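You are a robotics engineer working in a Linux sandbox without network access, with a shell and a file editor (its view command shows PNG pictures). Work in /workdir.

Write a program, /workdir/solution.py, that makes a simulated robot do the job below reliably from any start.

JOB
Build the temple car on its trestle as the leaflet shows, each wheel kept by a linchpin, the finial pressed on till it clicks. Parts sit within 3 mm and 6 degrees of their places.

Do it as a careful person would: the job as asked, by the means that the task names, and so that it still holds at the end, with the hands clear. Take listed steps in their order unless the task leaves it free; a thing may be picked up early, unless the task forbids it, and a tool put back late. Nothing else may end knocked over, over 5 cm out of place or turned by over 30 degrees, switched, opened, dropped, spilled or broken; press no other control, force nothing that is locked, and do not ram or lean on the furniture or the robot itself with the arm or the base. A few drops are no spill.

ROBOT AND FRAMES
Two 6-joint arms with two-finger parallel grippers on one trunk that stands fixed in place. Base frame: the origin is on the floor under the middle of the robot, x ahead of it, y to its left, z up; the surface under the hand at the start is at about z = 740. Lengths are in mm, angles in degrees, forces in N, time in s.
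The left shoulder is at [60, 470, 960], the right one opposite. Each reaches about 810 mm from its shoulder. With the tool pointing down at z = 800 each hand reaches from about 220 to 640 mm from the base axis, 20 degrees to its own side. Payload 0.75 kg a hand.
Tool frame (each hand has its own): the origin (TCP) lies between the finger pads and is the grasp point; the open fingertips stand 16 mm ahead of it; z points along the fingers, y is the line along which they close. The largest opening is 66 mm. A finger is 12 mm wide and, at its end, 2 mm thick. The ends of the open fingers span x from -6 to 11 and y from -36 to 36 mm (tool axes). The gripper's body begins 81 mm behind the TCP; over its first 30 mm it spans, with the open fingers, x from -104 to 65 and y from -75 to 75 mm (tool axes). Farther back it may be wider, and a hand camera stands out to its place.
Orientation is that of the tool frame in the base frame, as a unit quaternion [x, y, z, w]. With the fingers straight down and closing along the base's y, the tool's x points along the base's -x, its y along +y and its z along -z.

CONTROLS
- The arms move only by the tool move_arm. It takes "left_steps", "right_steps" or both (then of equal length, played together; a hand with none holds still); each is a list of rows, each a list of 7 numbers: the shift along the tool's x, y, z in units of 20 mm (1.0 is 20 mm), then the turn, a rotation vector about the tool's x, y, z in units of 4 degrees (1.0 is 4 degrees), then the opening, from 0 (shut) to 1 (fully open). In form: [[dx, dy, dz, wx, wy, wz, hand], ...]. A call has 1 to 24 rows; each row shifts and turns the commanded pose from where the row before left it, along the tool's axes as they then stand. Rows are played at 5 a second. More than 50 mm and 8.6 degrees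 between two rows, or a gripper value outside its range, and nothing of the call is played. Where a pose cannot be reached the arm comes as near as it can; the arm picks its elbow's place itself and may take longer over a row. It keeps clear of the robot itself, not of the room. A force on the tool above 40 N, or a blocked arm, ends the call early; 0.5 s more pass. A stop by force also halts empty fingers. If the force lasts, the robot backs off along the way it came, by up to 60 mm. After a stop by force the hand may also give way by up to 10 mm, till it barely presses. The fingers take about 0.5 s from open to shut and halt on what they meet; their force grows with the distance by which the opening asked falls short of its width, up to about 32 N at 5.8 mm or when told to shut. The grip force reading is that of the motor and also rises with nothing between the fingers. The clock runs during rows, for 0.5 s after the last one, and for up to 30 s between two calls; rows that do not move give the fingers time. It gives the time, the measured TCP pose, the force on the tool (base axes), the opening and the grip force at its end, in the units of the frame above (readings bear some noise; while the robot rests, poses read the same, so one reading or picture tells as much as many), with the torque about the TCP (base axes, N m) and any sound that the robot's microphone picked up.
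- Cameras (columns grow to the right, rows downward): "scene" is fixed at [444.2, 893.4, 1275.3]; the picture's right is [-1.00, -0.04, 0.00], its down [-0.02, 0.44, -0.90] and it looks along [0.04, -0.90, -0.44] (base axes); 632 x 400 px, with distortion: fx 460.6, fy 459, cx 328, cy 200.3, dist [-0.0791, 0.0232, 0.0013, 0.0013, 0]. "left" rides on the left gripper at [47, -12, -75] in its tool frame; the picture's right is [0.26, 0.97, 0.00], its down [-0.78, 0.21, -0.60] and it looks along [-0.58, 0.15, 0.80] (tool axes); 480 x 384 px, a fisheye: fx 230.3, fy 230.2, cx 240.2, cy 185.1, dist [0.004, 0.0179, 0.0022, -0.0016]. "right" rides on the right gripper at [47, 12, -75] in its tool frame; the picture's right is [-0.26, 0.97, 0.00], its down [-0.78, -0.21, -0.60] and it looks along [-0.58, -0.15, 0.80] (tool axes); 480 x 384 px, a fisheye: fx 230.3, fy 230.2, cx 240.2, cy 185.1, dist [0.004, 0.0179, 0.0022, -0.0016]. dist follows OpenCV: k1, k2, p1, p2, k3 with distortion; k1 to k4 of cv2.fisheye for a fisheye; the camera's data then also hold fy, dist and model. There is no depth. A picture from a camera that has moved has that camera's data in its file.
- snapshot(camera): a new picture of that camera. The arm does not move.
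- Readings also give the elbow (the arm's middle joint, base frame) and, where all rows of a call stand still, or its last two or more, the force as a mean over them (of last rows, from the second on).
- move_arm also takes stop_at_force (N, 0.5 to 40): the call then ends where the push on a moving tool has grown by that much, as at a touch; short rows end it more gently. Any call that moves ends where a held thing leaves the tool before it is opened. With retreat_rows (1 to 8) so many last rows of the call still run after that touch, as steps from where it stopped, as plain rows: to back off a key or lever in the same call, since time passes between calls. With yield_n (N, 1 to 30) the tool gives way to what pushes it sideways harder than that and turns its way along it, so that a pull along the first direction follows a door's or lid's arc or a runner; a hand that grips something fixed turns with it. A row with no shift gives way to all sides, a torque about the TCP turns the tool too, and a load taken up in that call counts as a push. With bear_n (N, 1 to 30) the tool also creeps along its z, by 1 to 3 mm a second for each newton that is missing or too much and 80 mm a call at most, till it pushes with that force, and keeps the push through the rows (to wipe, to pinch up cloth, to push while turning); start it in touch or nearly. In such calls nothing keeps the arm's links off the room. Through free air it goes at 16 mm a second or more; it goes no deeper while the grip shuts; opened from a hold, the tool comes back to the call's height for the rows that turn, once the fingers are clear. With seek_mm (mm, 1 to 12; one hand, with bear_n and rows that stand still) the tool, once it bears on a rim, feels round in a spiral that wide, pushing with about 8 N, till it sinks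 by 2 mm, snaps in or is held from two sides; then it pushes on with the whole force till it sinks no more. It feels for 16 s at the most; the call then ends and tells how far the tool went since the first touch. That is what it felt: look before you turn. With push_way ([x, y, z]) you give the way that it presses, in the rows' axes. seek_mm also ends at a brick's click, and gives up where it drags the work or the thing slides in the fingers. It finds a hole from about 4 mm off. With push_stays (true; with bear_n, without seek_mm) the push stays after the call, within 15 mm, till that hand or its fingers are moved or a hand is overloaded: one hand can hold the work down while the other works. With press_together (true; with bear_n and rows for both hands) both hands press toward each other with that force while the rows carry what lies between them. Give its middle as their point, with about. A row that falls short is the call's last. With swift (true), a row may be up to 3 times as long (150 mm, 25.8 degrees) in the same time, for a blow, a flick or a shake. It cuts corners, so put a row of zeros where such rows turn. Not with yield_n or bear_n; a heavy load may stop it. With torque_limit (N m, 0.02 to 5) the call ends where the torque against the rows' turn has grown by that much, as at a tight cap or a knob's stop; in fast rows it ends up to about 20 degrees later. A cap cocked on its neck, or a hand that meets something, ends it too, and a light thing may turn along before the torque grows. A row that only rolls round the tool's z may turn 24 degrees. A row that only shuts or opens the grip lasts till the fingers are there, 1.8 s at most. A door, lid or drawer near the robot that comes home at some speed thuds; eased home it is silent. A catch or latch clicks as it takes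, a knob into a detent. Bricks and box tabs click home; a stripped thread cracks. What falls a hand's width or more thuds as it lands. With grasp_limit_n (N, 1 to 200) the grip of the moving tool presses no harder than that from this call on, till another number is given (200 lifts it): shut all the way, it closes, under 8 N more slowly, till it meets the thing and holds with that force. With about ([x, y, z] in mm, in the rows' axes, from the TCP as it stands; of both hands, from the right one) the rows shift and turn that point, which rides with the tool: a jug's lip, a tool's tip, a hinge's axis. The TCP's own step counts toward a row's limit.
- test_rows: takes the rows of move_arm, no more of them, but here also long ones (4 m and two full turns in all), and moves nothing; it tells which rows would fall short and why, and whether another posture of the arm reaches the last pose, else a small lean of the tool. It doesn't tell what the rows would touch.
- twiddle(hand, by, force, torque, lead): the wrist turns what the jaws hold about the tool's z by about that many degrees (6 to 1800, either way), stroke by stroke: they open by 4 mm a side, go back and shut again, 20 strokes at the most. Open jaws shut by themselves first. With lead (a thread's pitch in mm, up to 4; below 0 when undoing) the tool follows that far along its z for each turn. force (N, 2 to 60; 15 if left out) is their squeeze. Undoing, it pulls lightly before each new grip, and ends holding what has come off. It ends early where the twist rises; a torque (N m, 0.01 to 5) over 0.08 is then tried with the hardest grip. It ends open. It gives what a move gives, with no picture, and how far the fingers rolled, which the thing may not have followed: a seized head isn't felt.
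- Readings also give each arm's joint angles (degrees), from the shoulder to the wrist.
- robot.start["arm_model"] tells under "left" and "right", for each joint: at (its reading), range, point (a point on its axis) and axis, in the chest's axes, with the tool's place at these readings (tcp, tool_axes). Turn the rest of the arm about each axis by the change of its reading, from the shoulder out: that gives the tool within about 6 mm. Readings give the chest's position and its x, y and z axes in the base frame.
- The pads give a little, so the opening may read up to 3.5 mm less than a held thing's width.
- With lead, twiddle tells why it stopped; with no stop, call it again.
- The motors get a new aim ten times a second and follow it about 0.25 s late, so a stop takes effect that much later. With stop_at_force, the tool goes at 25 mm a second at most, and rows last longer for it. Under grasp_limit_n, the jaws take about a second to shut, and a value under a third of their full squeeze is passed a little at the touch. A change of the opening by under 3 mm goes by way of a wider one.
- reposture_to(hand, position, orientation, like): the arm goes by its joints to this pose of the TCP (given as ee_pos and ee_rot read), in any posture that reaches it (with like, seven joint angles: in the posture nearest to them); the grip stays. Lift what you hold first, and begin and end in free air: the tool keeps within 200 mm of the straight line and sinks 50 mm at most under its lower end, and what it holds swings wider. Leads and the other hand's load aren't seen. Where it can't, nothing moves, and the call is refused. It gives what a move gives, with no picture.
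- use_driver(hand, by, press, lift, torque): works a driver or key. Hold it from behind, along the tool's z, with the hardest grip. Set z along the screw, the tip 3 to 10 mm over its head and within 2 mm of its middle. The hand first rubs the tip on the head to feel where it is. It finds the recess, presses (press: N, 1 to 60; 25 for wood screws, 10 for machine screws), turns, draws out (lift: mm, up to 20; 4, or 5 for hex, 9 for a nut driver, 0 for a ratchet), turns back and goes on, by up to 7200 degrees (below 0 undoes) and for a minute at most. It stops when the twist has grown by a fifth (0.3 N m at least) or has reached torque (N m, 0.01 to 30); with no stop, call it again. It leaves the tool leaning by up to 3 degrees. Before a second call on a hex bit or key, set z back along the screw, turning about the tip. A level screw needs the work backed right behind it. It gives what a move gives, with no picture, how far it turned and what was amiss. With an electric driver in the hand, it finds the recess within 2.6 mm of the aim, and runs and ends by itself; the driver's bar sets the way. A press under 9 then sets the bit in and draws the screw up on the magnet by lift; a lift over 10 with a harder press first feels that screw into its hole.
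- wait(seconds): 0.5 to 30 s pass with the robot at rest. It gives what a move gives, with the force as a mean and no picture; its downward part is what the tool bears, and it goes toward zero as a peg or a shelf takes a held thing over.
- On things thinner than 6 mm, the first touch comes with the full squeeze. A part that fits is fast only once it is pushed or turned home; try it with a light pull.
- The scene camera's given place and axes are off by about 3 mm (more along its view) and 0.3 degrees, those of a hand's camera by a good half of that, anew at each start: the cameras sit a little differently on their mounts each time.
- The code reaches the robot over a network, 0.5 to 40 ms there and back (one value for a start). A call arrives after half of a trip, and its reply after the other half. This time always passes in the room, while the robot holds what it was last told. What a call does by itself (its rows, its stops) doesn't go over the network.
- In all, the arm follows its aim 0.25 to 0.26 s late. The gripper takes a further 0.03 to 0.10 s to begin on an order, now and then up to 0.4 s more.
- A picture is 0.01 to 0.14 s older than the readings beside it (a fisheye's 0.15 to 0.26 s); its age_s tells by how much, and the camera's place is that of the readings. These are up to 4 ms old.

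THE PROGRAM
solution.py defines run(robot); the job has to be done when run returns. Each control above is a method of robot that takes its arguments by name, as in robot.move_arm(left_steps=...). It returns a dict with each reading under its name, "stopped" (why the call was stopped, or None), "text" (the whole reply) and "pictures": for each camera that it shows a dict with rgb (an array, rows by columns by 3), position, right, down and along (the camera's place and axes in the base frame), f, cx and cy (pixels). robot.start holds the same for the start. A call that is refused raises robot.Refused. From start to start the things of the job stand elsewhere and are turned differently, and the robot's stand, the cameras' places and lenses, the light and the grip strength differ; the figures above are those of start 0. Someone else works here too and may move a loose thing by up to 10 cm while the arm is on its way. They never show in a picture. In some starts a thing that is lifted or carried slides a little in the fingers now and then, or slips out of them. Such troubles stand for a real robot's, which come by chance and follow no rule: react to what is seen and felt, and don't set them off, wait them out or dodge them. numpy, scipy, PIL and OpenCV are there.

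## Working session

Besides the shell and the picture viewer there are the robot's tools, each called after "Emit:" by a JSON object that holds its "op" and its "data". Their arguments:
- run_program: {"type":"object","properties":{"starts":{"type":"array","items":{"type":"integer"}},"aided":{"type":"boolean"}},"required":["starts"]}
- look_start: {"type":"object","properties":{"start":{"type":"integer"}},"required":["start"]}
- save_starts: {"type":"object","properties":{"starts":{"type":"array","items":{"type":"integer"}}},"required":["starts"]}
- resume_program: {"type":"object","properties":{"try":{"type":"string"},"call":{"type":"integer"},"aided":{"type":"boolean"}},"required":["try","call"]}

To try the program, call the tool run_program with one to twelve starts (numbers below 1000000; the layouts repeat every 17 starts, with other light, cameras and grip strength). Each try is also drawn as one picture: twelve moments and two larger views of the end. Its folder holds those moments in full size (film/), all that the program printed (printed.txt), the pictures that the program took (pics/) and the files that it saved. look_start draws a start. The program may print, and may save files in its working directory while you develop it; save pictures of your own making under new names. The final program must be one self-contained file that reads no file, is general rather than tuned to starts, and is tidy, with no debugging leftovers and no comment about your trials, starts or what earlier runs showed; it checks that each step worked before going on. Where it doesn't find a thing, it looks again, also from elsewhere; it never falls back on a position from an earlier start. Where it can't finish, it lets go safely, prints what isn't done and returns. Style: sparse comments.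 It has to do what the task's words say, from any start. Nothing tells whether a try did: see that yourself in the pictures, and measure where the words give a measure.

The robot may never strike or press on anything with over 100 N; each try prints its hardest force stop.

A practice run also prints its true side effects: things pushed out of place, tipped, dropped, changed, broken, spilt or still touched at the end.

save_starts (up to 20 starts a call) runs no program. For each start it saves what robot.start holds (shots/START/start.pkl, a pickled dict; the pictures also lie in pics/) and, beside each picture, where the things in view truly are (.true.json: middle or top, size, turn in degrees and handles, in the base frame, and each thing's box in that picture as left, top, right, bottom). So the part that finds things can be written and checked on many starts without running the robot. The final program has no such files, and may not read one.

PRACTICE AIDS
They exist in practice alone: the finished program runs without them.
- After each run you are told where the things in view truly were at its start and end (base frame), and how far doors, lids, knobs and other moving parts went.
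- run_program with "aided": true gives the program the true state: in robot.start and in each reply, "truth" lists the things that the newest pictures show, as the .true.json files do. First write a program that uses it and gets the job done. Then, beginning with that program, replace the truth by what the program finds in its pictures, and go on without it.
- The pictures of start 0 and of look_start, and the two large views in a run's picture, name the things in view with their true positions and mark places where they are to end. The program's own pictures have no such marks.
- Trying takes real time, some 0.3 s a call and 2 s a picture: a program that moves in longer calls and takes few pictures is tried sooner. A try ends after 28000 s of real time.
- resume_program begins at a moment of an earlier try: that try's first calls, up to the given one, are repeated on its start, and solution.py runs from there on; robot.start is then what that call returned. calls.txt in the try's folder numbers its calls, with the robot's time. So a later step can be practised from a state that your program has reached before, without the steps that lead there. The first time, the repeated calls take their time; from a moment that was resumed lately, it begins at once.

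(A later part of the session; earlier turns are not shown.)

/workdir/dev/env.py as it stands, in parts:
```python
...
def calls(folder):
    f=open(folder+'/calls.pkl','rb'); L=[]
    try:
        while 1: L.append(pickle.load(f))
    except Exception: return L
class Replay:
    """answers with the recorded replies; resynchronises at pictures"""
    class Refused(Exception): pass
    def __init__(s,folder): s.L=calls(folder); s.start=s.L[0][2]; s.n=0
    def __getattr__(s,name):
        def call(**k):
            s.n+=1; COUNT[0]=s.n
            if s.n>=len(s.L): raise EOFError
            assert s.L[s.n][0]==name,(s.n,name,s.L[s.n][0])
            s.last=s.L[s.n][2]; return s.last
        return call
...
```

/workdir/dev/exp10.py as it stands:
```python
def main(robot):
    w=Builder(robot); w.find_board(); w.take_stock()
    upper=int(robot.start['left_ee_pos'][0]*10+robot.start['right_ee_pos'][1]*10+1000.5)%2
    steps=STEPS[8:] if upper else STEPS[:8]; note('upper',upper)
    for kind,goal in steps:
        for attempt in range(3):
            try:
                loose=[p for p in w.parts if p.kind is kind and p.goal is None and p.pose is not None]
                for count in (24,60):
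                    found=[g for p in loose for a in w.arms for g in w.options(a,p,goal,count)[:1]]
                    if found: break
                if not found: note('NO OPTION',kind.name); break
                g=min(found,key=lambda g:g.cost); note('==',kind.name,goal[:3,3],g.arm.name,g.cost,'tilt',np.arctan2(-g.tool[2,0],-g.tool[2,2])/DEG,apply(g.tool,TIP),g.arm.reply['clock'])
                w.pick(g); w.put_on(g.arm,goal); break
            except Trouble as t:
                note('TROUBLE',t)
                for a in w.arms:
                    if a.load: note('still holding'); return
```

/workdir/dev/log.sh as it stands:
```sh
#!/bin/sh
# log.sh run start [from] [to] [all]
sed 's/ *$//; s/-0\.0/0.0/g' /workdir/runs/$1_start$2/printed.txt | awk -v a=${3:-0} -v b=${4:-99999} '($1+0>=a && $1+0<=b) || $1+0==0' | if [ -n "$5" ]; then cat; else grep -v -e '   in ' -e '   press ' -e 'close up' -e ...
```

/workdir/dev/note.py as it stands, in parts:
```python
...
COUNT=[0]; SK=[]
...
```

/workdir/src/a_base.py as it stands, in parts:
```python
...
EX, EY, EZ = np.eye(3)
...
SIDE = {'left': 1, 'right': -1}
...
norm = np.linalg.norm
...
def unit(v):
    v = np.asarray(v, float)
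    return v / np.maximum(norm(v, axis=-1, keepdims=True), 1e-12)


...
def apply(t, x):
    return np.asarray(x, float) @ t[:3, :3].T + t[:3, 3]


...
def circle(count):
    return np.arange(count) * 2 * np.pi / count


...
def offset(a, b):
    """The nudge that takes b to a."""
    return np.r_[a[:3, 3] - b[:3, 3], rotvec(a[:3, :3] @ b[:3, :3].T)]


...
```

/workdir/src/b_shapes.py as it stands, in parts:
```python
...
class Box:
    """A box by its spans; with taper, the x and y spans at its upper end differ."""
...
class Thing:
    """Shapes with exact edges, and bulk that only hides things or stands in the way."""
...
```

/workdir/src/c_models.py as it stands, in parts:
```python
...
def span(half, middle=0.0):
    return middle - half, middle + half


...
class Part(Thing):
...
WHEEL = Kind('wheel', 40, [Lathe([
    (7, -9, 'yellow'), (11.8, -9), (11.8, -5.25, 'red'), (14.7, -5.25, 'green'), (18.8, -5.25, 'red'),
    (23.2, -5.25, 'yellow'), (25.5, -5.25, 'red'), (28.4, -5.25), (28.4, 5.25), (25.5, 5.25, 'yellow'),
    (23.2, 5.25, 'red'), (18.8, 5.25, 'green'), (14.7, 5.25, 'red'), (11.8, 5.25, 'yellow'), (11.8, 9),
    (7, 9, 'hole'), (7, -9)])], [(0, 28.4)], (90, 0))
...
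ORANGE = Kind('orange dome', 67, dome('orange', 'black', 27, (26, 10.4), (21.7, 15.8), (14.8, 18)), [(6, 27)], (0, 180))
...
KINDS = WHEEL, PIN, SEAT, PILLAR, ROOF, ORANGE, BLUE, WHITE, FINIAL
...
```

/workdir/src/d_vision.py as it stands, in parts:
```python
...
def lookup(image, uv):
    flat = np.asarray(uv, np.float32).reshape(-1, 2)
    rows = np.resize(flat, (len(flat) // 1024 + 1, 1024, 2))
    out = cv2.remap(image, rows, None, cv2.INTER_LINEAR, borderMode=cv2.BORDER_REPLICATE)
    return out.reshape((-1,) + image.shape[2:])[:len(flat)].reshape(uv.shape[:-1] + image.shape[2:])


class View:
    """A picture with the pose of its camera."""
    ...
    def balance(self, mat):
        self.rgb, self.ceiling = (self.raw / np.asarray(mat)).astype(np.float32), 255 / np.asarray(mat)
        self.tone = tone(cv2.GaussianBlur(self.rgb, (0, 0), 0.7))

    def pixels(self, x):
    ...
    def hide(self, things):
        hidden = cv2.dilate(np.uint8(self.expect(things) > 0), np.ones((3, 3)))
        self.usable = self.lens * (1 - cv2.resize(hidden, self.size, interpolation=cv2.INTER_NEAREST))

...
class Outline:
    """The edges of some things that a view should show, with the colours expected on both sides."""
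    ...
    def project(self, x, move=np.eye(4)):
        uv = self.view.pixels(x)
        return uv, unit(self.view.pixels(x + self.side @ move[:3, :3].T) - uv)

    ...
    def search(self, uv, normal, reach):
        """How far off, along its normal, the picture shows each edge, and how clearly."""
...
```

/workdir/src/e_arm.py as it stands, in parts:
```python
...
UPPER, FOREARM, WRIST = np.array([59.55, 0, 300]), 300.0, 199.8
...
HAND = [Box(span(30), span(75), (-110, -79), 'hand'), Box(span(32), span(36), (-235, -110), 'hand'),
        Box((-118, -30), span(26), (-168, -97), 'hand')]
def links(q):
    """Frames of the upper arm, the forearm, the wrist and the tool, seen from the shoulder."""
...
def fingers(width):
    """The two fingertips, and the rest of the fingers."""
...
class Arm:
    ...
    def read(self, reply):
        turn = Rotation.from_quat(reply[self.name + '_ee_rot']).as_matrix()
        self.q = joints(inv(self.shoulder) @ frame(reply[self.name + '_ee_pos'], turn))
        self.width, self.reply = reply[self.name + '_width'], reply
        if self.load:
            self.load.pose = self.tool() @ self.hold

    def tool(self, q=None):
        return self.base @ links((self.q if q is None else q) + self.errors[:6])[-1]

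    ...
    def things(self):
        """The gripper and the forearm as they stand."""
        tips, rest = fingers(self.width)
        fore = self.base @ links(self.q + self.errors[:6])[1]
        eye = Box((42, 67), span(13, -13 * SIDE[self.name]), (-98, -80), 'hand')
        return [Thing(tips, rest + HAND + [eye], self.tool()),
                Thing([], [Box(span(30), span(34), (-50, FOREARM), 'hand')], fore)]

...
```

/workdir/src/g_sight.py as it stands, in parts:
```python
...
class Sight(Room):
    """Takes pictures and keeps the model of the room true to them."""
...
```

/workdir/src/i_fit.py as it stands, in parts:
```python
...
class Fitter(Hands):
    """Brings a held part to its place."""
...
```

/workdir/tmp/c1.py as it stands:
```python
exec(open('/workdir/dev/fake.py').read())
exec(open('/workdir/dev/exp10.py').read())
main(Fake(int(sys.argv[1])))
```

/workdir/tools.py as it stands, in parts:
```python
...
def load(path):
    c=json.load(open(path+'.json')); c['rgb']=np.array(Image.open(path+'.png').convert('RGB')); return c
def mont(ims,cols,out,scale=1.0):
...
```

View /workdir/runs/016_start0/sketch0.png

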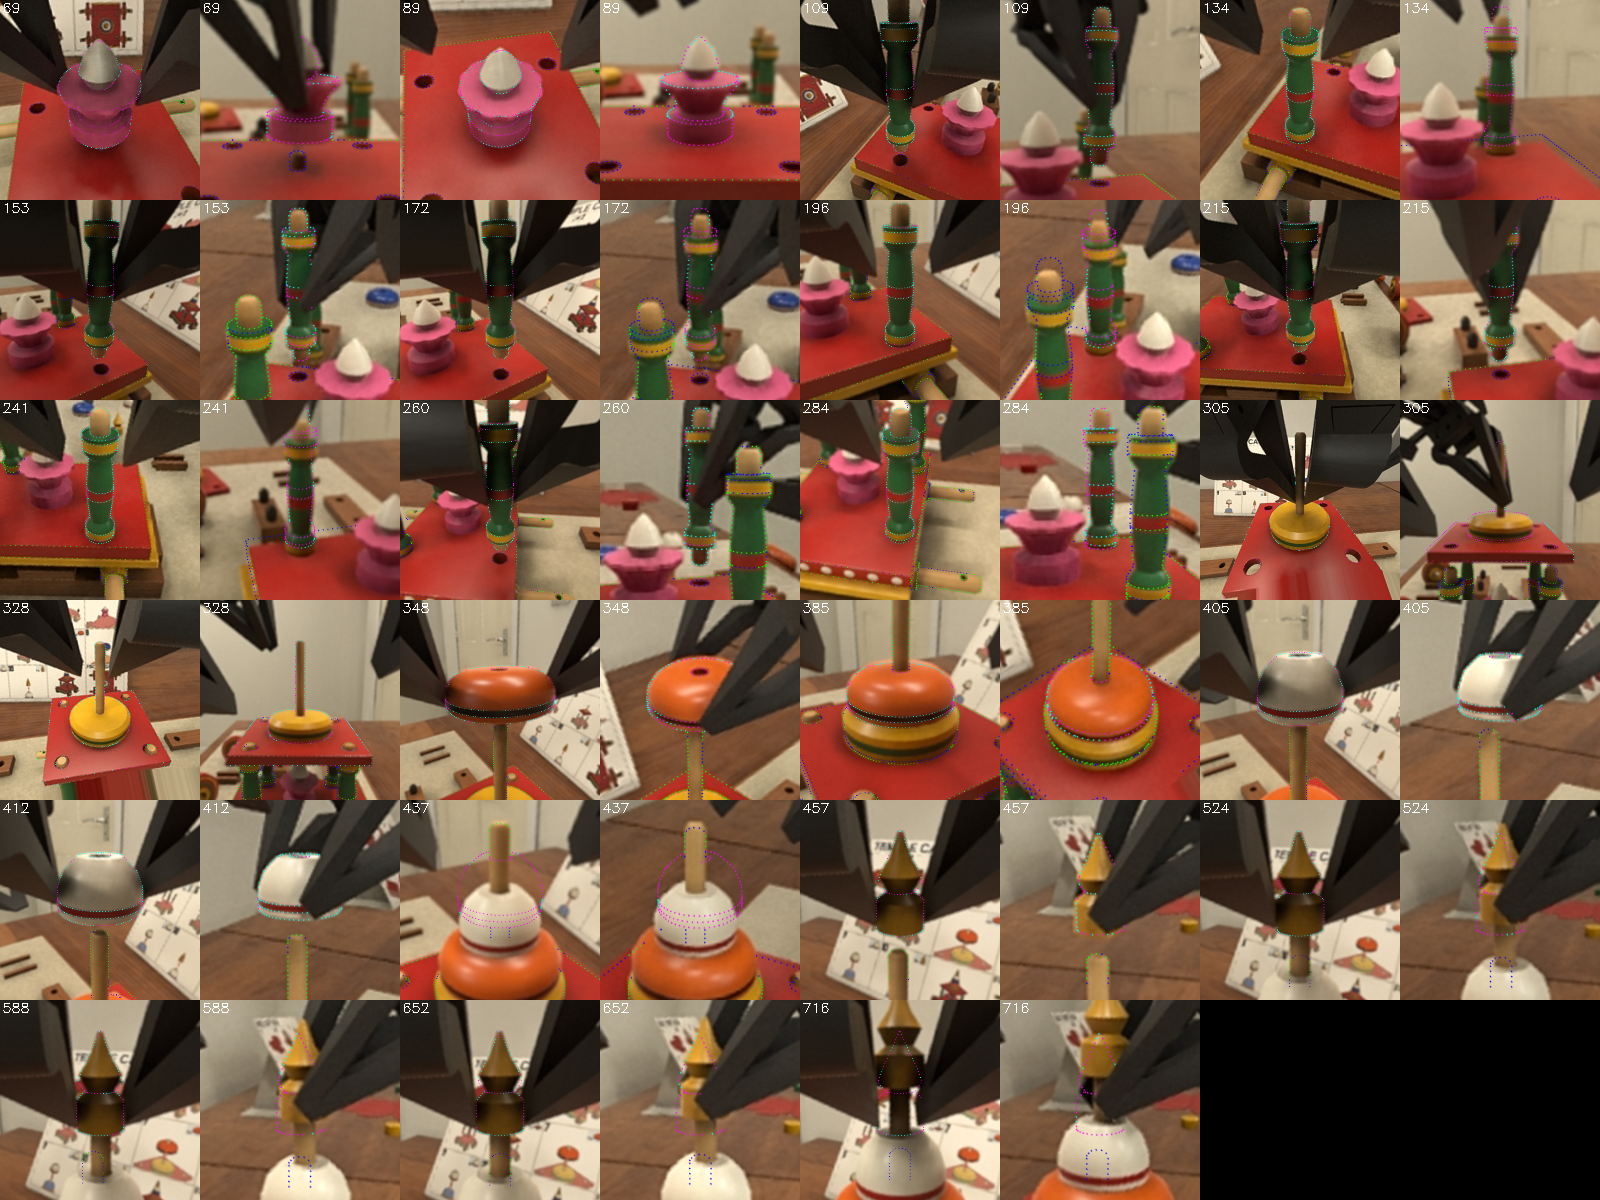

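```bash
cd /workdir && dev/log.sh 016 0 456 500 all; python - <<'EOF'
exec(open('/workdir/dev/env.py').read())
for s in (0,1,3,4):
    L=calls(f'/workdir/runs/016_start{s}'); seen=set(L[3][2])
    for i,(n,k,r) in enumerate(L):
        for key in r:
            if key not in seen and 'joints allow' not in key and 'mean force' not in key: print(s,i,key,r[key])
        for line in r.get('text','').split('\n'):
            if line.split(':')[0] not in r and n!='snapshot': print(s,i,'TEXT',line[:200])
EOF
```

```text
456   close up right 0.95 [-0.2 0.2 -0.6] 0.94 18.98 [-84.7 -43.6 46.7]
457   close up left 0.89 [-0.7 0.0 -0.5] 0.61 7.39 [-40.3 156.2 55.0]
457   hold (0.49 0.48 0.17 0.47 0.24 0.22) [-0.1 -0.4 0.6 -0.6 1.0 0.0] [0.4 0.3 0.2]
461    in 17.10 [-0.7 0.3 13.7] [0.2 -0.2 0.0] [0.3 2.2 2.1] (8.40 11.80 2.30)
462    in 15.10 [1.4 0.3 17.4] [-0.3 0.1 0.0] [0.2 1.6 1.1] (-7.70 -10.40 -1.10)
463    in 13.90 [-0.1 0.4 14.2] [0.0 -0.1 0.0] [0.4 1.6 0.9] (8.20 11.70 1.70)
464    in 11.90 [0.0 0.0 12.3] [0.1 0.0 0.0] [0.4 1.6 0.7] (-2.50 -1.70 -0.20)
465    in 9.90 [0.3 0.2 8.6] [0.1 -0.1 0.0] [0.4 1.4 1.3] (-5.90 -7.80 -1.00)
466    in 7.90 [0.3 0.0 6.0] [0.0 -0.1 -0.2] [0.4 1.3 2.1] (1.80 4.00 2.00)
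467    in 5.90 [-0.2 0.1 5.7] [0.2 -0.3 -0.2] [0.4 1.4 2.2] (-3.70 -5.00 -1.10)
468    in 3.90 [-1.1 -1.7 3.0] [0.0 -0.1 0.4] [-0.1 2.2 2.6] (1.70 2.60 3.00)
469    in 1.90 [-0.6 -0.4 2.2] [0.2 -0.1 0.2] [-0.1 2.5 2.4] (-5.40 -9.00 -1.00)
470    in -0.10 [-0.4 -0.3 1.9] [0.2 -0.1 0.2] [-0.2 2.8 1.5] (-6.70 -9.20 0.20)
471    in -1.50 [-0.2 -0.4 1.8] [0.1 -0.1 0.1] [-0.3 2.9 0.1] (-4.10 -5.10 3.40)
472    in -1.50 [1.2 0.2 1.7] [-0.2 0.3 0.1] [-0.4 2.4 -1.4] (2.20 2.70 6.00)
473    in -1.50 [0.9 0.3 1.0] [-0.3 0.5 -0.2] [-0.5 1.9 -2.5] (7.90 12.00 2.70)
474    in -1.50 [0.7 0.2 1.0] [-0.3 0.5 -0.2] [-0.5 1.6 -3.6] (9.10 11.00 2.60)
475    press [0.2 0.2 0.7] [-0.5 0.7 -0.3] [-0.4 1.5 -5.3] (8.30 11.60 3.50) 16.40
476    press [0.1 -0.2 0.7] [-0.6 0.6 0.0] [-0.5 1.5 -7.1] (1.90 2.50 3.20) 16.40
477    press [0.5 -1.0 0.8] [-0.7 1.0 0.0] [-1.0 1.5 -8.9] (0.20 0.90 8.30) 16.40
478    press [0.6 -0.7 0.7] [-0.7 1.0 -0.1] [-1.4 1.3 -10.7] (1.40 1.20 5.40) 16.40
479    press [-0.1 0.3 0.9] [-0.5 0.7 -0.2] [-1.3 1.3 -12.6] (-1.30 -2.80 -0.70) 16.40
480    press [0.1 -0.2 0.9] [-0.7 1.0 0.1] [-1.4 1.3 -14.4] (-3.20 -6.10 9.10) 16.40
481    press [0.3 -0.1 0.9] [-0.7 1.0 0.1] [-1.5 1.2 -16.2] (-5.70 -8.00 9.80) 16.40
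482    press [0.5 0.1 0.9] [-0.7 0.8 0.0] [-1.5 1.0 -18.0] (-3.10 -6.10 10.10) 16.40
483    press [0.5 0.0 0.8] [-0.7 0.8 0.1] [-1.6 0.8 -19.7] (-3.60 -6.20 11.10) 16.40
484    press [0.7 -0.1 0.8] [-0.7 0.8 -0.2] [-1.8 0.5 -21.5] (-3.00 -3.80 9.70) 16.40
485    press [0.9 -0.1 0.7] [-0.8 0.7 -0.2] [-2.0 0.1 -23.3] (5.00 6.50 10.90) 16.40
486    press [0.6 -0.2 0.7] [-0.8 0.7 0.0] [-2.2 -0.1 -25.1] (3.60 4.20 6.30) 16.40
487    press [0.7 0.1 0.7] [-0.7 0.8 -0.2] [-2.3 -0.4 -26.9] (1.20 -0.70 4.50) 16.40
488    press [0.5 0.1 0.7] [-0.7 0.8 -0.2] [-2.4 -0.6 -28.7] (7.40 9.50 8.90) 16.40
489    press [0.5 0.0 0.7] [-0.8 0.7 -0.2] [-2.5 -0.8 -30.5] (1.20 1.30 6.90) 16.40
490    press [0.4 -0.1 0.7] [-0.9 0.7 -0.3] [-2.6 -1.0 -32.3] (3.00 4.80 6.50) 16.40
491    press [0.3 -0.1 0.7] [-0.8 0.7 -0.2] [-2.7 -1.1 -34.1] (3.50 5.70 7.70) 16.40
492    press [0.4 -0.2 0.7] [-0.9 0.8 -0.1] [-2.8 -1.2 -35.9] (1.40 0.90 10.40) 16.40
493    press [0.0 0.1 0.7] [-0.8 0.6 0.0] [-2.8 -1.2 -37.7] (-5.10 -6.00 7.20) 16.40
494    press [1.0 -0.1 0.4] [-1.1 0.9 -0.1] [-3.0 -1.6 -39.3] (0.90 0.40 17.90) 16.40
495    press [0.8 -0.2 0.3] [-1.1 0.8 -0.1] [-3.2 -1.9 -41.1] (-1.00 -0.80 10.70) 16.40
496    press [0.0 -0.2 0.3] [-0.9 0.7 0.0] [-3.3 -1.9 -42.9] (4.50 6.90 11.40) 16.40
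497    press [0.5 -0.3 0.3] [-0.9 1.0 0.1] [-3.5 -2.0 -44.7] (1.70 2.80 18.30) 16.40
498    press [0.6 -0.3 0.3] [-1.0 1.1 -0.1] [-3.8 -2.2 -46.5] (-1.90 -2.20 14.90) 16.40
499    press [0.4 -0.4 0.3] [-0.9 0.9 -0.1] [-4.0 -2.3 -48.3] (-3.00 -3.90 13.00) 16.40
500    press [0.4 -0.3 0.3] [-0.9 0.9 -0.1] [-4.2 -2.4 -50.1] (-0.60 -1.90 13.40) 16.40
right_grip_force: 32.1
right_joint angles: [53.0, 40.6, 0.0, 56.4, -24.1, 36.9, 30.2]
right_elbow: [204.9, -278.1, 1148.9]
right joints allow a turn about the tool's z of: [140.0, -200.0]
chest position: [-0.2, 0.1, 959.9]
chest axes: [[1.0, 0.0, 0.0004], [0.0, 1.0, 0.0], [0.0004, 0.0, 1.0]]
right_grip_force: 32.2
right_joint angles: [52.7, 40.1, 0.0, 57.8, -23.8, 35.1, 30.3]
right_elbow: [205.0, -279.9, 1151.1]
right joints allow a turn about the tool's z of: [140.0, -200.0]
chest position: [-0.2, 0.1, 959.9]
chest axes: [[1.0, 0.0, 0.0004], [0.0, 1.0, 0.0], [0.0004, 0.0, 1.0]]
right_joint angles: [53.1, 39.7, 0.0, 59.1, -26.8, 33.5, 32.9]
right_elbow: [202.9, -280.1, 1153.0]
right joints allow a turn about the tool's z of: [140.0, -200.0]
chest position: [-0.2, 0.0, 959.9]
chest axes: [[1.0, 0.0, 0.0004], [0.0, 1.0, 0.0001], [0.0004, 0.0001, 1.0]]
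right_grip_force: 31.7
right_joint angles: [53.2, 40.3, 0.0, 61.0, -29.0, 31.6, 35.5]
right_elbow: [203.0, -278.1, 1150.0]
right joints allow a turn about the tool's z of: [140.0, -210.0]
chest position: [-0.2, 0.1, 959.9]
chest axes: [[1.0, 0.0, 0.0004], [0.0, 1.0, 0.0], [0.0004, 0.0, 1.0]]
right_joint angles: [53.2, 39.9, 0.0, 62.7, -31.2, 29.2, 37.4]
right_elbow: [203.1, -278.9, 1152.1]
right joints allow a turn about the tool's z of: [130.0, -210.0]
chest position: [-0.3, 0.1, 959.9]
chest axes: [[1.0, 0.0, 0.0004], [0.0, 1.0, 0.0001], [0.0004, 0.0001, 1.0]]

0 0 arm_model {'left': {'at': [39.75, 4.19, 0.0, 83.25, 0.13, 93.17, 39.59], 'range': [[-175.0, 175.0], [-104.0, 70.0], [0.0, 0.0], [2.0, 178.0], [-175.0, 175.0], [-105.0, 126.0], [-175.0, 175.0]], 'point': [[60.0, 470.0, -48.1], [60.0, 470.0, 0.0], [60.0, 470.0, 0.0], [122.5, 418.0, 294.9], [276.1, 290.2, 303.8], [352.9, 226.4, 308.3], [351.9, 226.9, 203.5]], 'axis': [[0.0, 0.0, -1.0], [0.6395, 0.7688, 0.0], [0.0, 0.0, 0.0], [0.6395, 0.7688, 0.0], [-0.768, 0.6388, -0.0447], [0.6396, 0.7687, -0.0022], [0.0095, -0.0051, 0.9999]], 'slides': [False, False, False, False, False, False, False], 'tcp': [351.1, 227.4, 108.5], 'tool_axes': [[-1.0, 0.0021, 0.0088], [0.0021, 1.0, 0.005], [-0.0087, 0.0051, -0.9999]]}, 'right': {'at': [59.85, 10.66, 0.0, 73.53, -0.02, 96.34, 59.71], 'range': [[-175.0, 175.0], [-104.0, 70.0], [0.0, 0.0], [2.0, 178.0], [-175.0, 175.0], [-105.0, 126.0], [-175.0, 175.0]], 'point': [[60.0, -470.0, -48.0], [60.0, -470.0, 0.0], [60.0, -470.0, 0.0], [117.3, -371.4, 283.8], [217.2, -199.3, 304.0], [267.2, -113.3, 314.2], [266.7, -114.2, 209.4]], 'axis': [[0.0, 0.0, 1.0], [-0.8647, 0.5022, 0.0], [0.0, 0.0, 0.0], [-0.8647, 0.5022, 0.0], [0.4997, 0.8603, 0.1012], [-0.8647, 0.5023, -0.0004], [-0.0043, -0.0081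, -1.0]], 'slides': [False, False, False, False, False, False, False], 'tcp': [266.4, -114.9, 114.4], 'tool_axes': [[-1.0, -0.0016, 0.0035], [-0.0016, 1.0, -0.0081], [-0.0035, -0.0081, -1.0]]}}
0 4 taken 
0 6 taken 
0 8 taken 
0 10 taken 
0 12 taken 
0 14 taken 
0 16 taken 
0 18 taken 
0 20 taken 
0 22 taken 
0 24 taken 
0 26 taken 
0 28 taken 
0 30 taken 
0 32 taken 
0 34 taken 
0 36 taken 
0 38 taken 
0 40 taken 
0 42 taken 
0 44 taken 
0 46 taken 
0 48 taken 
0 50 taken 
0 52 taken 
0 68 taken 
0 69 taken 
0 88 taken 
0 89 taken 
0 92 taken 
0 108 taken 
0 109 taken 
0 133 taken 
0 134 taken 
0 136 taken 
0 152 taken 
0 153 taken 
0 171 taken 
0 172 taken 
0 195 taken 
0 196 taken 
0 198 taken 
0 214 taken 
0 215 taken 
0 240 taken 
0 241 taken 
0 243 taken 
0 259 taken 
0 260 taken 
0 283 taken 
0 284 taken 
0 286 taken 
0 304 taken 
0 305 taken 
0 327 taken 
0 328 taken 
0 330 taken 
0 347 taken 
0 348 taken 
0 384 taken 
0 385 taken 
0 387 taken 
0 404 taken 
0 405 taken 
0 411 taken 
0 412 taken 
0 436 taken 
0 437 taken 
0 440 taken 
0 456 taken 
0 457 taken 
0 472 heard snap
0 523 taken 
0 524 taken 
0 587 taken 
0 588 taken 
0 651 taken 
0 652 taken 
0 715 taken 
0 716 taken 
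1 0 arm_model {'left': {'at': [50.12, 6.6, 0.0, 81.81, 0.0, 92.3, 50.0], 'range': [[-175.0, 175.0], [-104.0, 70.0], [0.0, 0.0], [2.0, 178.0], [-175.0, 175.0], [-105.0, 126.0], [-175.0, 175.0]], 'point': [[60.0, 470.0, -48.0], [60.0, 470.0, 0.0], [60.0, 470.0, 0.0], [120.0, 398.1, 291.2], [248.2, 244.7, 296.7], [312.3, 168.0, 299.5], [311.5, 169.0, 194.7]], 'axis': [[0.0, 0.0, -1.0], [0.7674, 0.6411, 0.0], [0.0, 0.0, 0.0], [0.7674, 0.6411, 0.0], [-0.6409, 0.7671, -0.0277], [0.7674, 0.6411, 0.0], [0.008, -0.0096, 0.9999]], 'slides': [False, False, False, False, False, False, False], 'tcp': [310.8, 169.9, 99.7], 'tool_axes': [[-1.0, 0.0013, 0.0073], [0.0014, 1.0, 0.0096], [-0.0072, 0.0096, -0.9999]]}, 'right': {'at': [60.41, 15.99, 0.0, 67.61, -0.07, 97.16, 60.35], 'range': [[-175.0, 175.0], [-104.0, 70.0], [0.0, 0.0], [2.0, 178.0], [-175.0, 175.0], [-105.0, 126.0], [-175.0, 175.0]], 'point': [[60.0, -470.0, -48.1], [60.0, -470.0, 0.0], [60.0, -470.0, 0.0], [129.1, -348.4, 272.0], [227.2, -175.6, 294.3], [276.3, -89.1, 305.5], [275.7, -90.4, 200.7]], 'axis': [[0.0, 0.0, 1.0], [-0.8695, 0.4938, 0.0], [0.0, 0.0, 0.0], [-0.8695, 0.4938, 0.0], [0.4908, 0.8641, 0.1116], [-0.8695, 0.494, -0.0013], [-0.0054, -0.0121, -0.9999]], 'slides': [False, False, False, False, False, False, False], 'tcp': [275.3, -91.6, 105.7], 'tool_axes': [[-1.0, 0.0, 0.0046], [-0.0001, 0.9999, -0.0121], [-0.0046, -0.0121, -0.9999]]}}
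1 4 taken 
1 6 taken 
1 8 taken 
1 10 taken 
1 12 taken 
1 14 taken 
1 16 taken 
1 18 taken 
1 20 taken 
1 22 taken 
1 24 taken 
1 26 taken 
1 28 taken 
1 44 taken 
1 45 taken 
1 67 taken 
1 68 taken 
1 70 taken 
1 88 taken 
1 89 taken 
1 113 taken 
1 114 taken 
1 116 taken 
1 135 taken 
1 136 taken 
1 157 taken 
1 158 taken 
1 160 taken 
1 176 taken 
1 177 taken 
1 200 taken 
1 201 taken 
1 204 taken 
1 222 taken 
1 223 taken 
1 242 taken 
1 243 taken 
1 246 taken 
1 249 taken 
1 251 taken 
1 253 taken 
1 269 taken 
1 270 taken 
1 294 taken 
1 295 taken 
1 298 taken 
1 316 taken 
1 317 taken 
1 332 heard snap
1 388 taken 
1 389 taken 
1 398 taken 
1 399 taken 
1 465 taken 
1 466 taken 
1 476 taken 
1 477 taken 
3 0 arm_model {'left': {'at': [49.88, 5.94, 0.0, 75.29, -0.01, 99.41, 49.79], 'range': [[-175.0, 175.0], [-104.0, 70.0], [0.0, 0.0], [2.0, 178.0], [-175.0, 175.0], [-105.0, 126.0], [-175.0, 175.0]], 'point': [[60.0, 470.0, -48.0], [60.0, 470.0, 0.0], [60.0, 470.0, 0.0], [118.2, 401.0, 292.2], [245.6, 249.8, 322.7], [309.3, 174.2, 338.0], [308.5, 175.1, 233.2]], 'axis': [[0.0, 0.0, -1.0], [0.7647, 0.6444, 0.0], [0.0, 0.0, 0.0], [0.7647, 0.6444, 0.0], [-0.6369, 0.7557, -0.1525], [0.7646, 0.6445, 0.0002], [0.007, -0.0086, 0.9999]], 'slides': [False, False, False, False, False, False, False], 'tcp': [307.9, 176.0, 138.2], 'tool_axes': [[-1.0, 0.0007, 0.0062], [0.0007, 1.0, 0.0086], [-0.0062, 0.0086, -0.9999]]}, 'right': {'at': [60.14, 14.21, 0.0, 69.16, 0.03, 97.33, 60.1], 'range': [[-175.0, 175.0], [-104.0, 70.0], [0.0, 0.0], [2.0, 178.0], [-175.0, 175.0], [-105.0, 126.0], [-175.0, 175.0]], 'point': [[60.0, -470.0, -48.1], [60.0, -470.0, 0.0], [60.0, -470.0, 0.0], [125.4, -356.1, 276.2], [224.3, -183.8, 299.3], [273.8, -97.7, 310.9], [273.1, -98.7, 206.1]], 'axis':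 [[0.0, 0.0, 1.0], [-0.8672, 0.4979, 0.0], [0.0, 0.0, 0.0], [-0.8672, 0.4979, 0.0], [0.4946, 0.8614, 0.1156], [-0.8672, 0.4979, 0.0005], [-0.0065, -0.0102, -0.9999]], 'slides': [False, False, False, False, False, False, False], 'tcp': [272.6, -99.7, 111.1], 'tool_axes': [[-1.0, 0.0002, 0.0057], [0.0001, 0.9999, -0.0102], [-0.0057, -0.0102, -0.9999]]}}
3 4 taken 
3 6 taken 
3 8 taken 
3 10 taken 
3 12 taken 
3 14 taken 
3 16 taken 
3 18 taken 
3 20 taken 
3 22 taken 
3 24 taken 
3 26 taken 
3 28 taken 
3 30 taken 
3 32 taken 
3 34 taken 
3 36 taken 
3 38 taken 
3 40 taken 
3 56 taken 
3 57 taken 
3 82 taken 
3 83 taken 
3 86 taken 
3 103 taken 
3 104 taken 
3 128 taken 
3 129 taken 
3 131 taken 
3 133 taken 
3 135 taken 
3 137 taken 
3 139 taken 
3 141 taken 
3 143 taken 
3 145 taken 
3 147 taken 
3 149 taken 
3 151 taken 
3 153 taken 
3 155 taken 
3 157 taken 
3 159 taken 
3 161 taken 
3 163 taken 
3 165 taken 
3 167 taken 
3 183 taken 
3 184 taken 
3 209 taken 
3 210 taken 
3 213 taken 
3 229 taken 
3 230 taken 
3 252 taken 
3 253 taken 
3 255 taken 
3 272 taken 
3 273 taken 
3 293 taken 
3 294 taken 
3 297 taken 
3 317 taken 
3 318 taken 
3 339 taken 
3 340 taken 
4 0 arm_model {'left': {'at': [50.84, 11.42, 0.0, 78.5, 0.05, 90.67, 50.75], 'range': [[-175.0, 175.0], [-104.0, 70.0], [0.0, 0.0], [2.0, 178.0], [-175.0, 175.0], [-105.0, 126.0], [-175.0, 175.0]], 'point': [[60.0, 470.0, -48.0], [60.0, 470.0, 0.0], [60.0, 470.0, 0.0], [134.4, 378.7, 282.3], [260.7, 223.6, 282.6], [323.8, 146.0, 282.7], [323.0, 146.8, 178.0]], 'axis': [[0.0, 0.0, -1.0], [0.7754, 0.6314, 0.0], [0.0, 0.0, 0.0], [0.7754, 0.6314, 0.0], [-0.6314, 0.7754, -0.0014], [0.7754, 0.6314, -0.0009], [0.0072, -0.0074, 0.9999]], 'slides': [False, False, False, False, False, False, False], 'tcp': [322.4, 147.5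, 83.0], 'tool_axes': [[-1.0, 0.0008, 0.0064], [0.0008, 1.0, 0.0074], [-0.0064, 0.0074, -1.0]]}, 'right': {'at': [60.81, 19.53, 0.0, 61.94, -0.01, 99.32, 60.67], 'range': [[-175.0, 175.0], [-104.0, 70.0], [0.0, 0.0], [2.0, 178.0], [-175.0, 175.0], [-105.0, 126.0], [-175.0, 175.0]], 'point': [[60.0, -470.0, -48.1], [60.0, -470.0, 0.0], [60.0, -470.0, 0.0], [136.3, -333.5, 262.8], [232.7, -160.8, 292.5], [281.0, -74.4, 307.3], [280.3, -75.7, 202.6]], 'axis': [[0.0, 0.0, 1.0], [-0.873, 0.4877, 0.0], [0.0, 0.0, 0.0], [-0.873, 0.4877, 0.0], [0.4823, 0.8634, 0.1483], [-0.873, 0.4877, -0.0002], [-0.0066, -0.0122, -0.9999]], 'slides': [False, False, False, False, False, False, False], 'tcp': [279.7, -76.9, 107.6], 'tool_axes': [[-1.0, -0.0017, 0.0058], [-0.0018, 0.9999, -0.0122], [-0.0058, -0.0122, -0.9999]]}}
4 4 taken 
4 6 taken 
4 8 taken 
4 10 taken 
4 12 taken 
4 14 taken 
4 16 taken 
4 18 taken 
4 20 taken 
4 22 taken 
4 24 taken 
4 26 taken 
4 28 taken 
4 45 taken 
4 46 taken 
4 69 taken 
4 70 taken 
4 72 taken 
4 90 taken 
4 91 taken 
4 116 taken 
4 117 taken 
4 119 taken 
4 121 taken 
4 123 taken 
4 125 taken 
4 127 taken 
4 129 taken 
4 131 taken 
4 133 taken 
4 135 taken 
4 138 taken 
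4 154 taken 
4 155 taken 
4 179 taken 
4 180 taken 
4 183 taken 
4 199 taken 
4 200 taken 
4 224 taken 
4 225 taken 
4 227 taken 
4 243 taken 
4 244 taken 
4 267 taken 
4 268 taken 
4 271 taken 
4 288 taken 
4 289 taken 
4 316 taken 
4 317 taken 
4 323 taken 
4 324 taken 
4 348 taken 
4 349 taken 
```

```bash
cd /workdir; dev/log.sh 016 3 | grep -v gripped; cat > tmp/c2.py <<'EOF'
exec(open('/workdir/dev/env.py').read())
exec(open('/workdir/dev/exp10.py').read())
# replay a run and keep every look with the state of the parts
run,s=sys.argv[1:3]; out=[]
note=lambda *a:None; sketch=lambda *a:None
old=Sight.look
def look(w,arm):
    pre=arm.tool()@arm.mount; v=old(w,arm)
    out.append(dict(n=COUNT[0],pic=dict(w.robot.last['pictures'][arm.name]),pose=v.pose,pre=pre,white=arm.white,cam=arm.name,hands=[(a.tool(),a.width,a.base@links(a.q+a.errors[:6])[1]) for a in w.arms],
        parts=[(p.kind.name,p.pose,p.goal is not None,any(a.load is p for a in w.arms)) for p in w.parts],truth=w.robot.last.get('truth'),share=v.share,q=arm.q))
    return v
Sight.look=look
try: main(Replay(f'/workdir/runs/{run}_start{s}'))
except BaseException as e: print('ended',COUNT[0],repr(e)[:100])
pickle.dump(out,open(f'/workdir/tmp/looks{run}_{s}.pkl','wb'))
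print(s,len(out))
EOF
(python tmp/c2.py 016 3; python tmp/c2.py 016 0) & (python tmp/c2.py 016 4;  python tmp/c2.py 016 1); wait
```

```text
38 upper 0
38 == wheel [48.0 62.7 31.8] left 3.34 tilt -72.00 [0.0 5.7 -1.9] 74.40
40 before grasp wheel [0.2 0.6 0.2 0.0 0.0 -0.3] 0.76 456.31
57   hold (0.51 0.47 0.48 0.47 0.31 0.08) [-0.2 -0.1 0.2 -0.2 -0.1 -0.4] [0.1 0.2 0.2]
83 placed wheel [-0.3 0.8 0.2 -0.3 -0.2 -0.3] 0.60
83 == wheel [48.0 -62.7 31.8] right 3.64 tilt -60.00 [0.0 -5.2 -3.0] 111.10
86 before grasp wheel [-0.1 -0.6 0.0 0.5 -0.2 0.1] 0.73 481.34
104   hold (0.56 0.52) [0.2 0.4 -0.1 -1.2 -0.1 0.5] [0.1 0.1 0.1]
129 placed wheel [-0.8 -0.3 0.4 0.2 0.0 0.6] 0.61
129 == wheel [-48.0 62.7 31.8] left 1.07 tilt 60.00 [6.1 -6.1 -5.0] 164.00
131 before grasp wheel [0.1 -0.1 0.1 -0.3 -0.4 -0.3] 0.33 99.34
135 TROUBLE the wheel was not where it had been seen
135 == wheel [-48.0 62.7 31.8] left 1.18 tilt 60.00 [7.5 -4.3 -5.0] 197.10
137 before grasp wheel [0.0 -0.4 0.0 -0.4 -0.4 0.1] 0.29 81.59
141 TROUBLE the wheel was not where it had been seen
141 == wheel [-48.0 62.7 31.8] left 1.15 tilt 60.00 [7.5 -4.3 -5.0] 210.30
143 before grasp wheel [-0.1 -0.3 0.0 -0.3 -0.4 0.3] 0.30 86.82
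147 TROUBLE the wheel was not where it had been seen
147 == wheel [-48.0 -62.7 31.8] right 1.18 tilt 60.00 [0.0 8.7 -5.0] 183.80
149 before grasp wheel [0.1 0.5 -0.1 0.4 -0.1 1.7] 0.31 90.93
153 TROUBLE the wheel was not where it had been seen
153 == wheel [-48.0 -62.7 31.8] right 1.18 tilt 60.00 [0.0 8.7 -5.0] 240.80
155 before grasp wheel [0.0 0.3 -0.1 0.5 -0.1 0.9] 0.30 85.79
159 TROUBLE the wheel was not where it had been seen
159 == wheel [-48.0 -62.7 31.8] right 1.18 tilt 60.00 [0.0 8.7 -5.0] 256.70
161 before grasp wheel [0.1 0.3 -0.1 0.2 0.0 0.9] 0.31 85.57
165 TROUBLE the wheel was not where it had been seen
165 == linchpin [48.0 82.0 17.8] left 2.56 tilt 24.00 [0.0 -1.4 23.3] 223.40
167 before grasp linchpin [0.2 0.1 0.0 -0.2 0.1 0.0] 1.00 51.20
184   hold (0.48 0.33 0.31 0.40 0.45 0.29) [0.4 -0.3 0.4 0.6 -0.6 0.0] [0.4 0.5 0.4]
210 placed linchpin [0.4 -1.0 0.9 0.3 1.2 0.0] 0.63
210 == linchpin [48.0 -82.0 17.8] right 3.91 tilt 36.00 [0.0 2.1 23.7] 299.60
213 before grasp linchpin [0.4 0.1 0.0 0.2 0.0 0.0] 0.98 49.13
230   hold (0.43 0.41 0.41 0.37 0.19 0.13) [-0.9 0.0 -0.3 -0.5 0.6 0.0] [0.4 0.7 0.4]
253 placed linchpin [0.5 1.1 1.3 0.1 1.1 0.0] 0.48
253 == linchpin [-48.0 82.0 17.8] left 1.78 tilt 0.00 [0.0 0.0 20.5] 350.30
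255 before grasp linchpin [0.0 0.3 0.0 -0.2 -0.1 0.0] 0.96 40.38
273   hold (0.50 0.56) [-0.2 -0.1 -1.7 0.1 -0.1 0.0] [0.3 0.3 0.5]
294 placed linchpin [-0.2 -0.5 0.7 0.6 2.6 0.1] 0.87
294 == linchpin [-48.0 -82.0 17.8] right 2.16 tilt 12.00 [0.0 1.2 20.6] 398.30
297 before grasp linchpin [0.2 0.4 0.0 0.2 0.0 0.0] 0.99 36.37
318   hold (0.57 0.53) [-0.3 -0.2 0.2 -0.8 0.5 0.0] [0.2 0.4 0.5]
340 placed linchpin [0.2 -0.3 1.0 -1.0 1.4 0.0] 0.89

4 55
3 66
1 56
0 79
```

```bash
cd /workdir && cat > dev/looks.py <<'EOF'
exec(open('/workdir/dev/env.py').read())
KN={K.name:K for K in KINDS}
class _R: start=pickle.load(open('/workdir/shots/0/start.pkl','rb'))
@functools.cache
def looks(run,s): return {o['n']:o for o in pickle.load(open(f'/workdir/tmp/looks{run}_{s}.pkl','rb'))}
def scene(run,s,*ns):
    w=Fitter(_R); V=[]; w.fences=[w.leaflet]
    for n in ns:
        o=looks(run,s)[n]; v=View(o['pic']); v.pose=o['pose']; v.balance(o['white']); v.o=o
        for name,(tool,width,fore) in zip(SIDE,o['hands']):
            tips,rest=fingers(width); v.hands=v.hands+[Thing(tips,rest+HAND+[Box((42,67),span(13,-13*SIDE[name]),(-98,-80),'hand')],tool),Thing([],[Box(span(30),span(34),(-50,FOREARM),'hand')],fore)]
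        v.hide(v.hands); V.append(v)
    w.parts=[]; w.held=None
    for k,pose,placed,held in o['parts']:
        p=Part(KN[k],pose); p.goal=pose if placed else None; w.parts.append(p)
        if held: w.held=p
    return w,V
def crop(w,v,X,half,groups=(),n=400,sc=6):
    im=cv2.resize(v.raw,None,fx=sc,fy=sc,interpolation=cv2.INTER_CUBIC)
    for th in groups:
        o=Outline(v,th,w.things()+v.hands+[w.leaflet],2)
        if not len(o.x): continue
        uv,nm=o.project(o.x); miss,cl=o.search(uv,nm,1.5)
        for a,m,c,b in zip(uv,miss,cl,o.bold): cv2.circle(im,tuple((((a+.5)*sc-.5)*8).astype(int).tolist()),int(2+8*b),(0,255,255) if c>.3 and abs(m)<1 else (255,0,255),-1,cv2.LINE_AA,3)
    z=X-v.pose[:3,3]; x=unit(np.cross(z,EZ)); y=unit(np.cross(z,x)); g=np.linspace(-1,1,n)*half
    return lookup(im,(v.pixels(X+g[None,:,None]*x+g[:,None,None]*y)+.5)*sc-.5).copy()
def nearest(w,v,K): return min((p for p in w.parts if p.kind is K and p.pose is not None),key=lambda p:norm(p.middle-apply(v.hands[2*(v.o['cam']=='right')].pose,(0,0,50))))
EOF
cat > tmp/c3.py <<'EOF'
exec(open('/workdir/dev/looks.py').read())
T=[]
w,(v,)=scene('016',3,131); p=nearest(w,v,WHEEL); T+=[crop(w,v,p.middle,36),crop(w,v,p.middle,36,[[p]])]
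w,(v,)=scene('016',1,246); p=nearest(w,v,ORANGE); T+=[v.raw[:,40:440],crop(w,v,p.middle,45,[[p]])]
w,(v,)=scene('016',4,288); p=w.held; T+=[crop(w,v,p.middle-20*EZ,36,[[p],[w.car]]),crop(w,v,p.middle-20*EZ,120,[[w.board,w.car]])]; print(offset(v.pose,v.o['pre']))
w,(v,)=scene('016',0,68); p=w.held; T+=[crop(w,v,p.middle,36,[[p]])]
w,(v,)=scene('016',0,69); p=w.held; T+=[crop(w,v,p.middle,36,[[p]])]
mont(T,4,'tmp/v.png')
EOF
python tmp/c3.py
```

```text
[-0.32 -0.3  -0.62 -0.    0.    0.  ]
```

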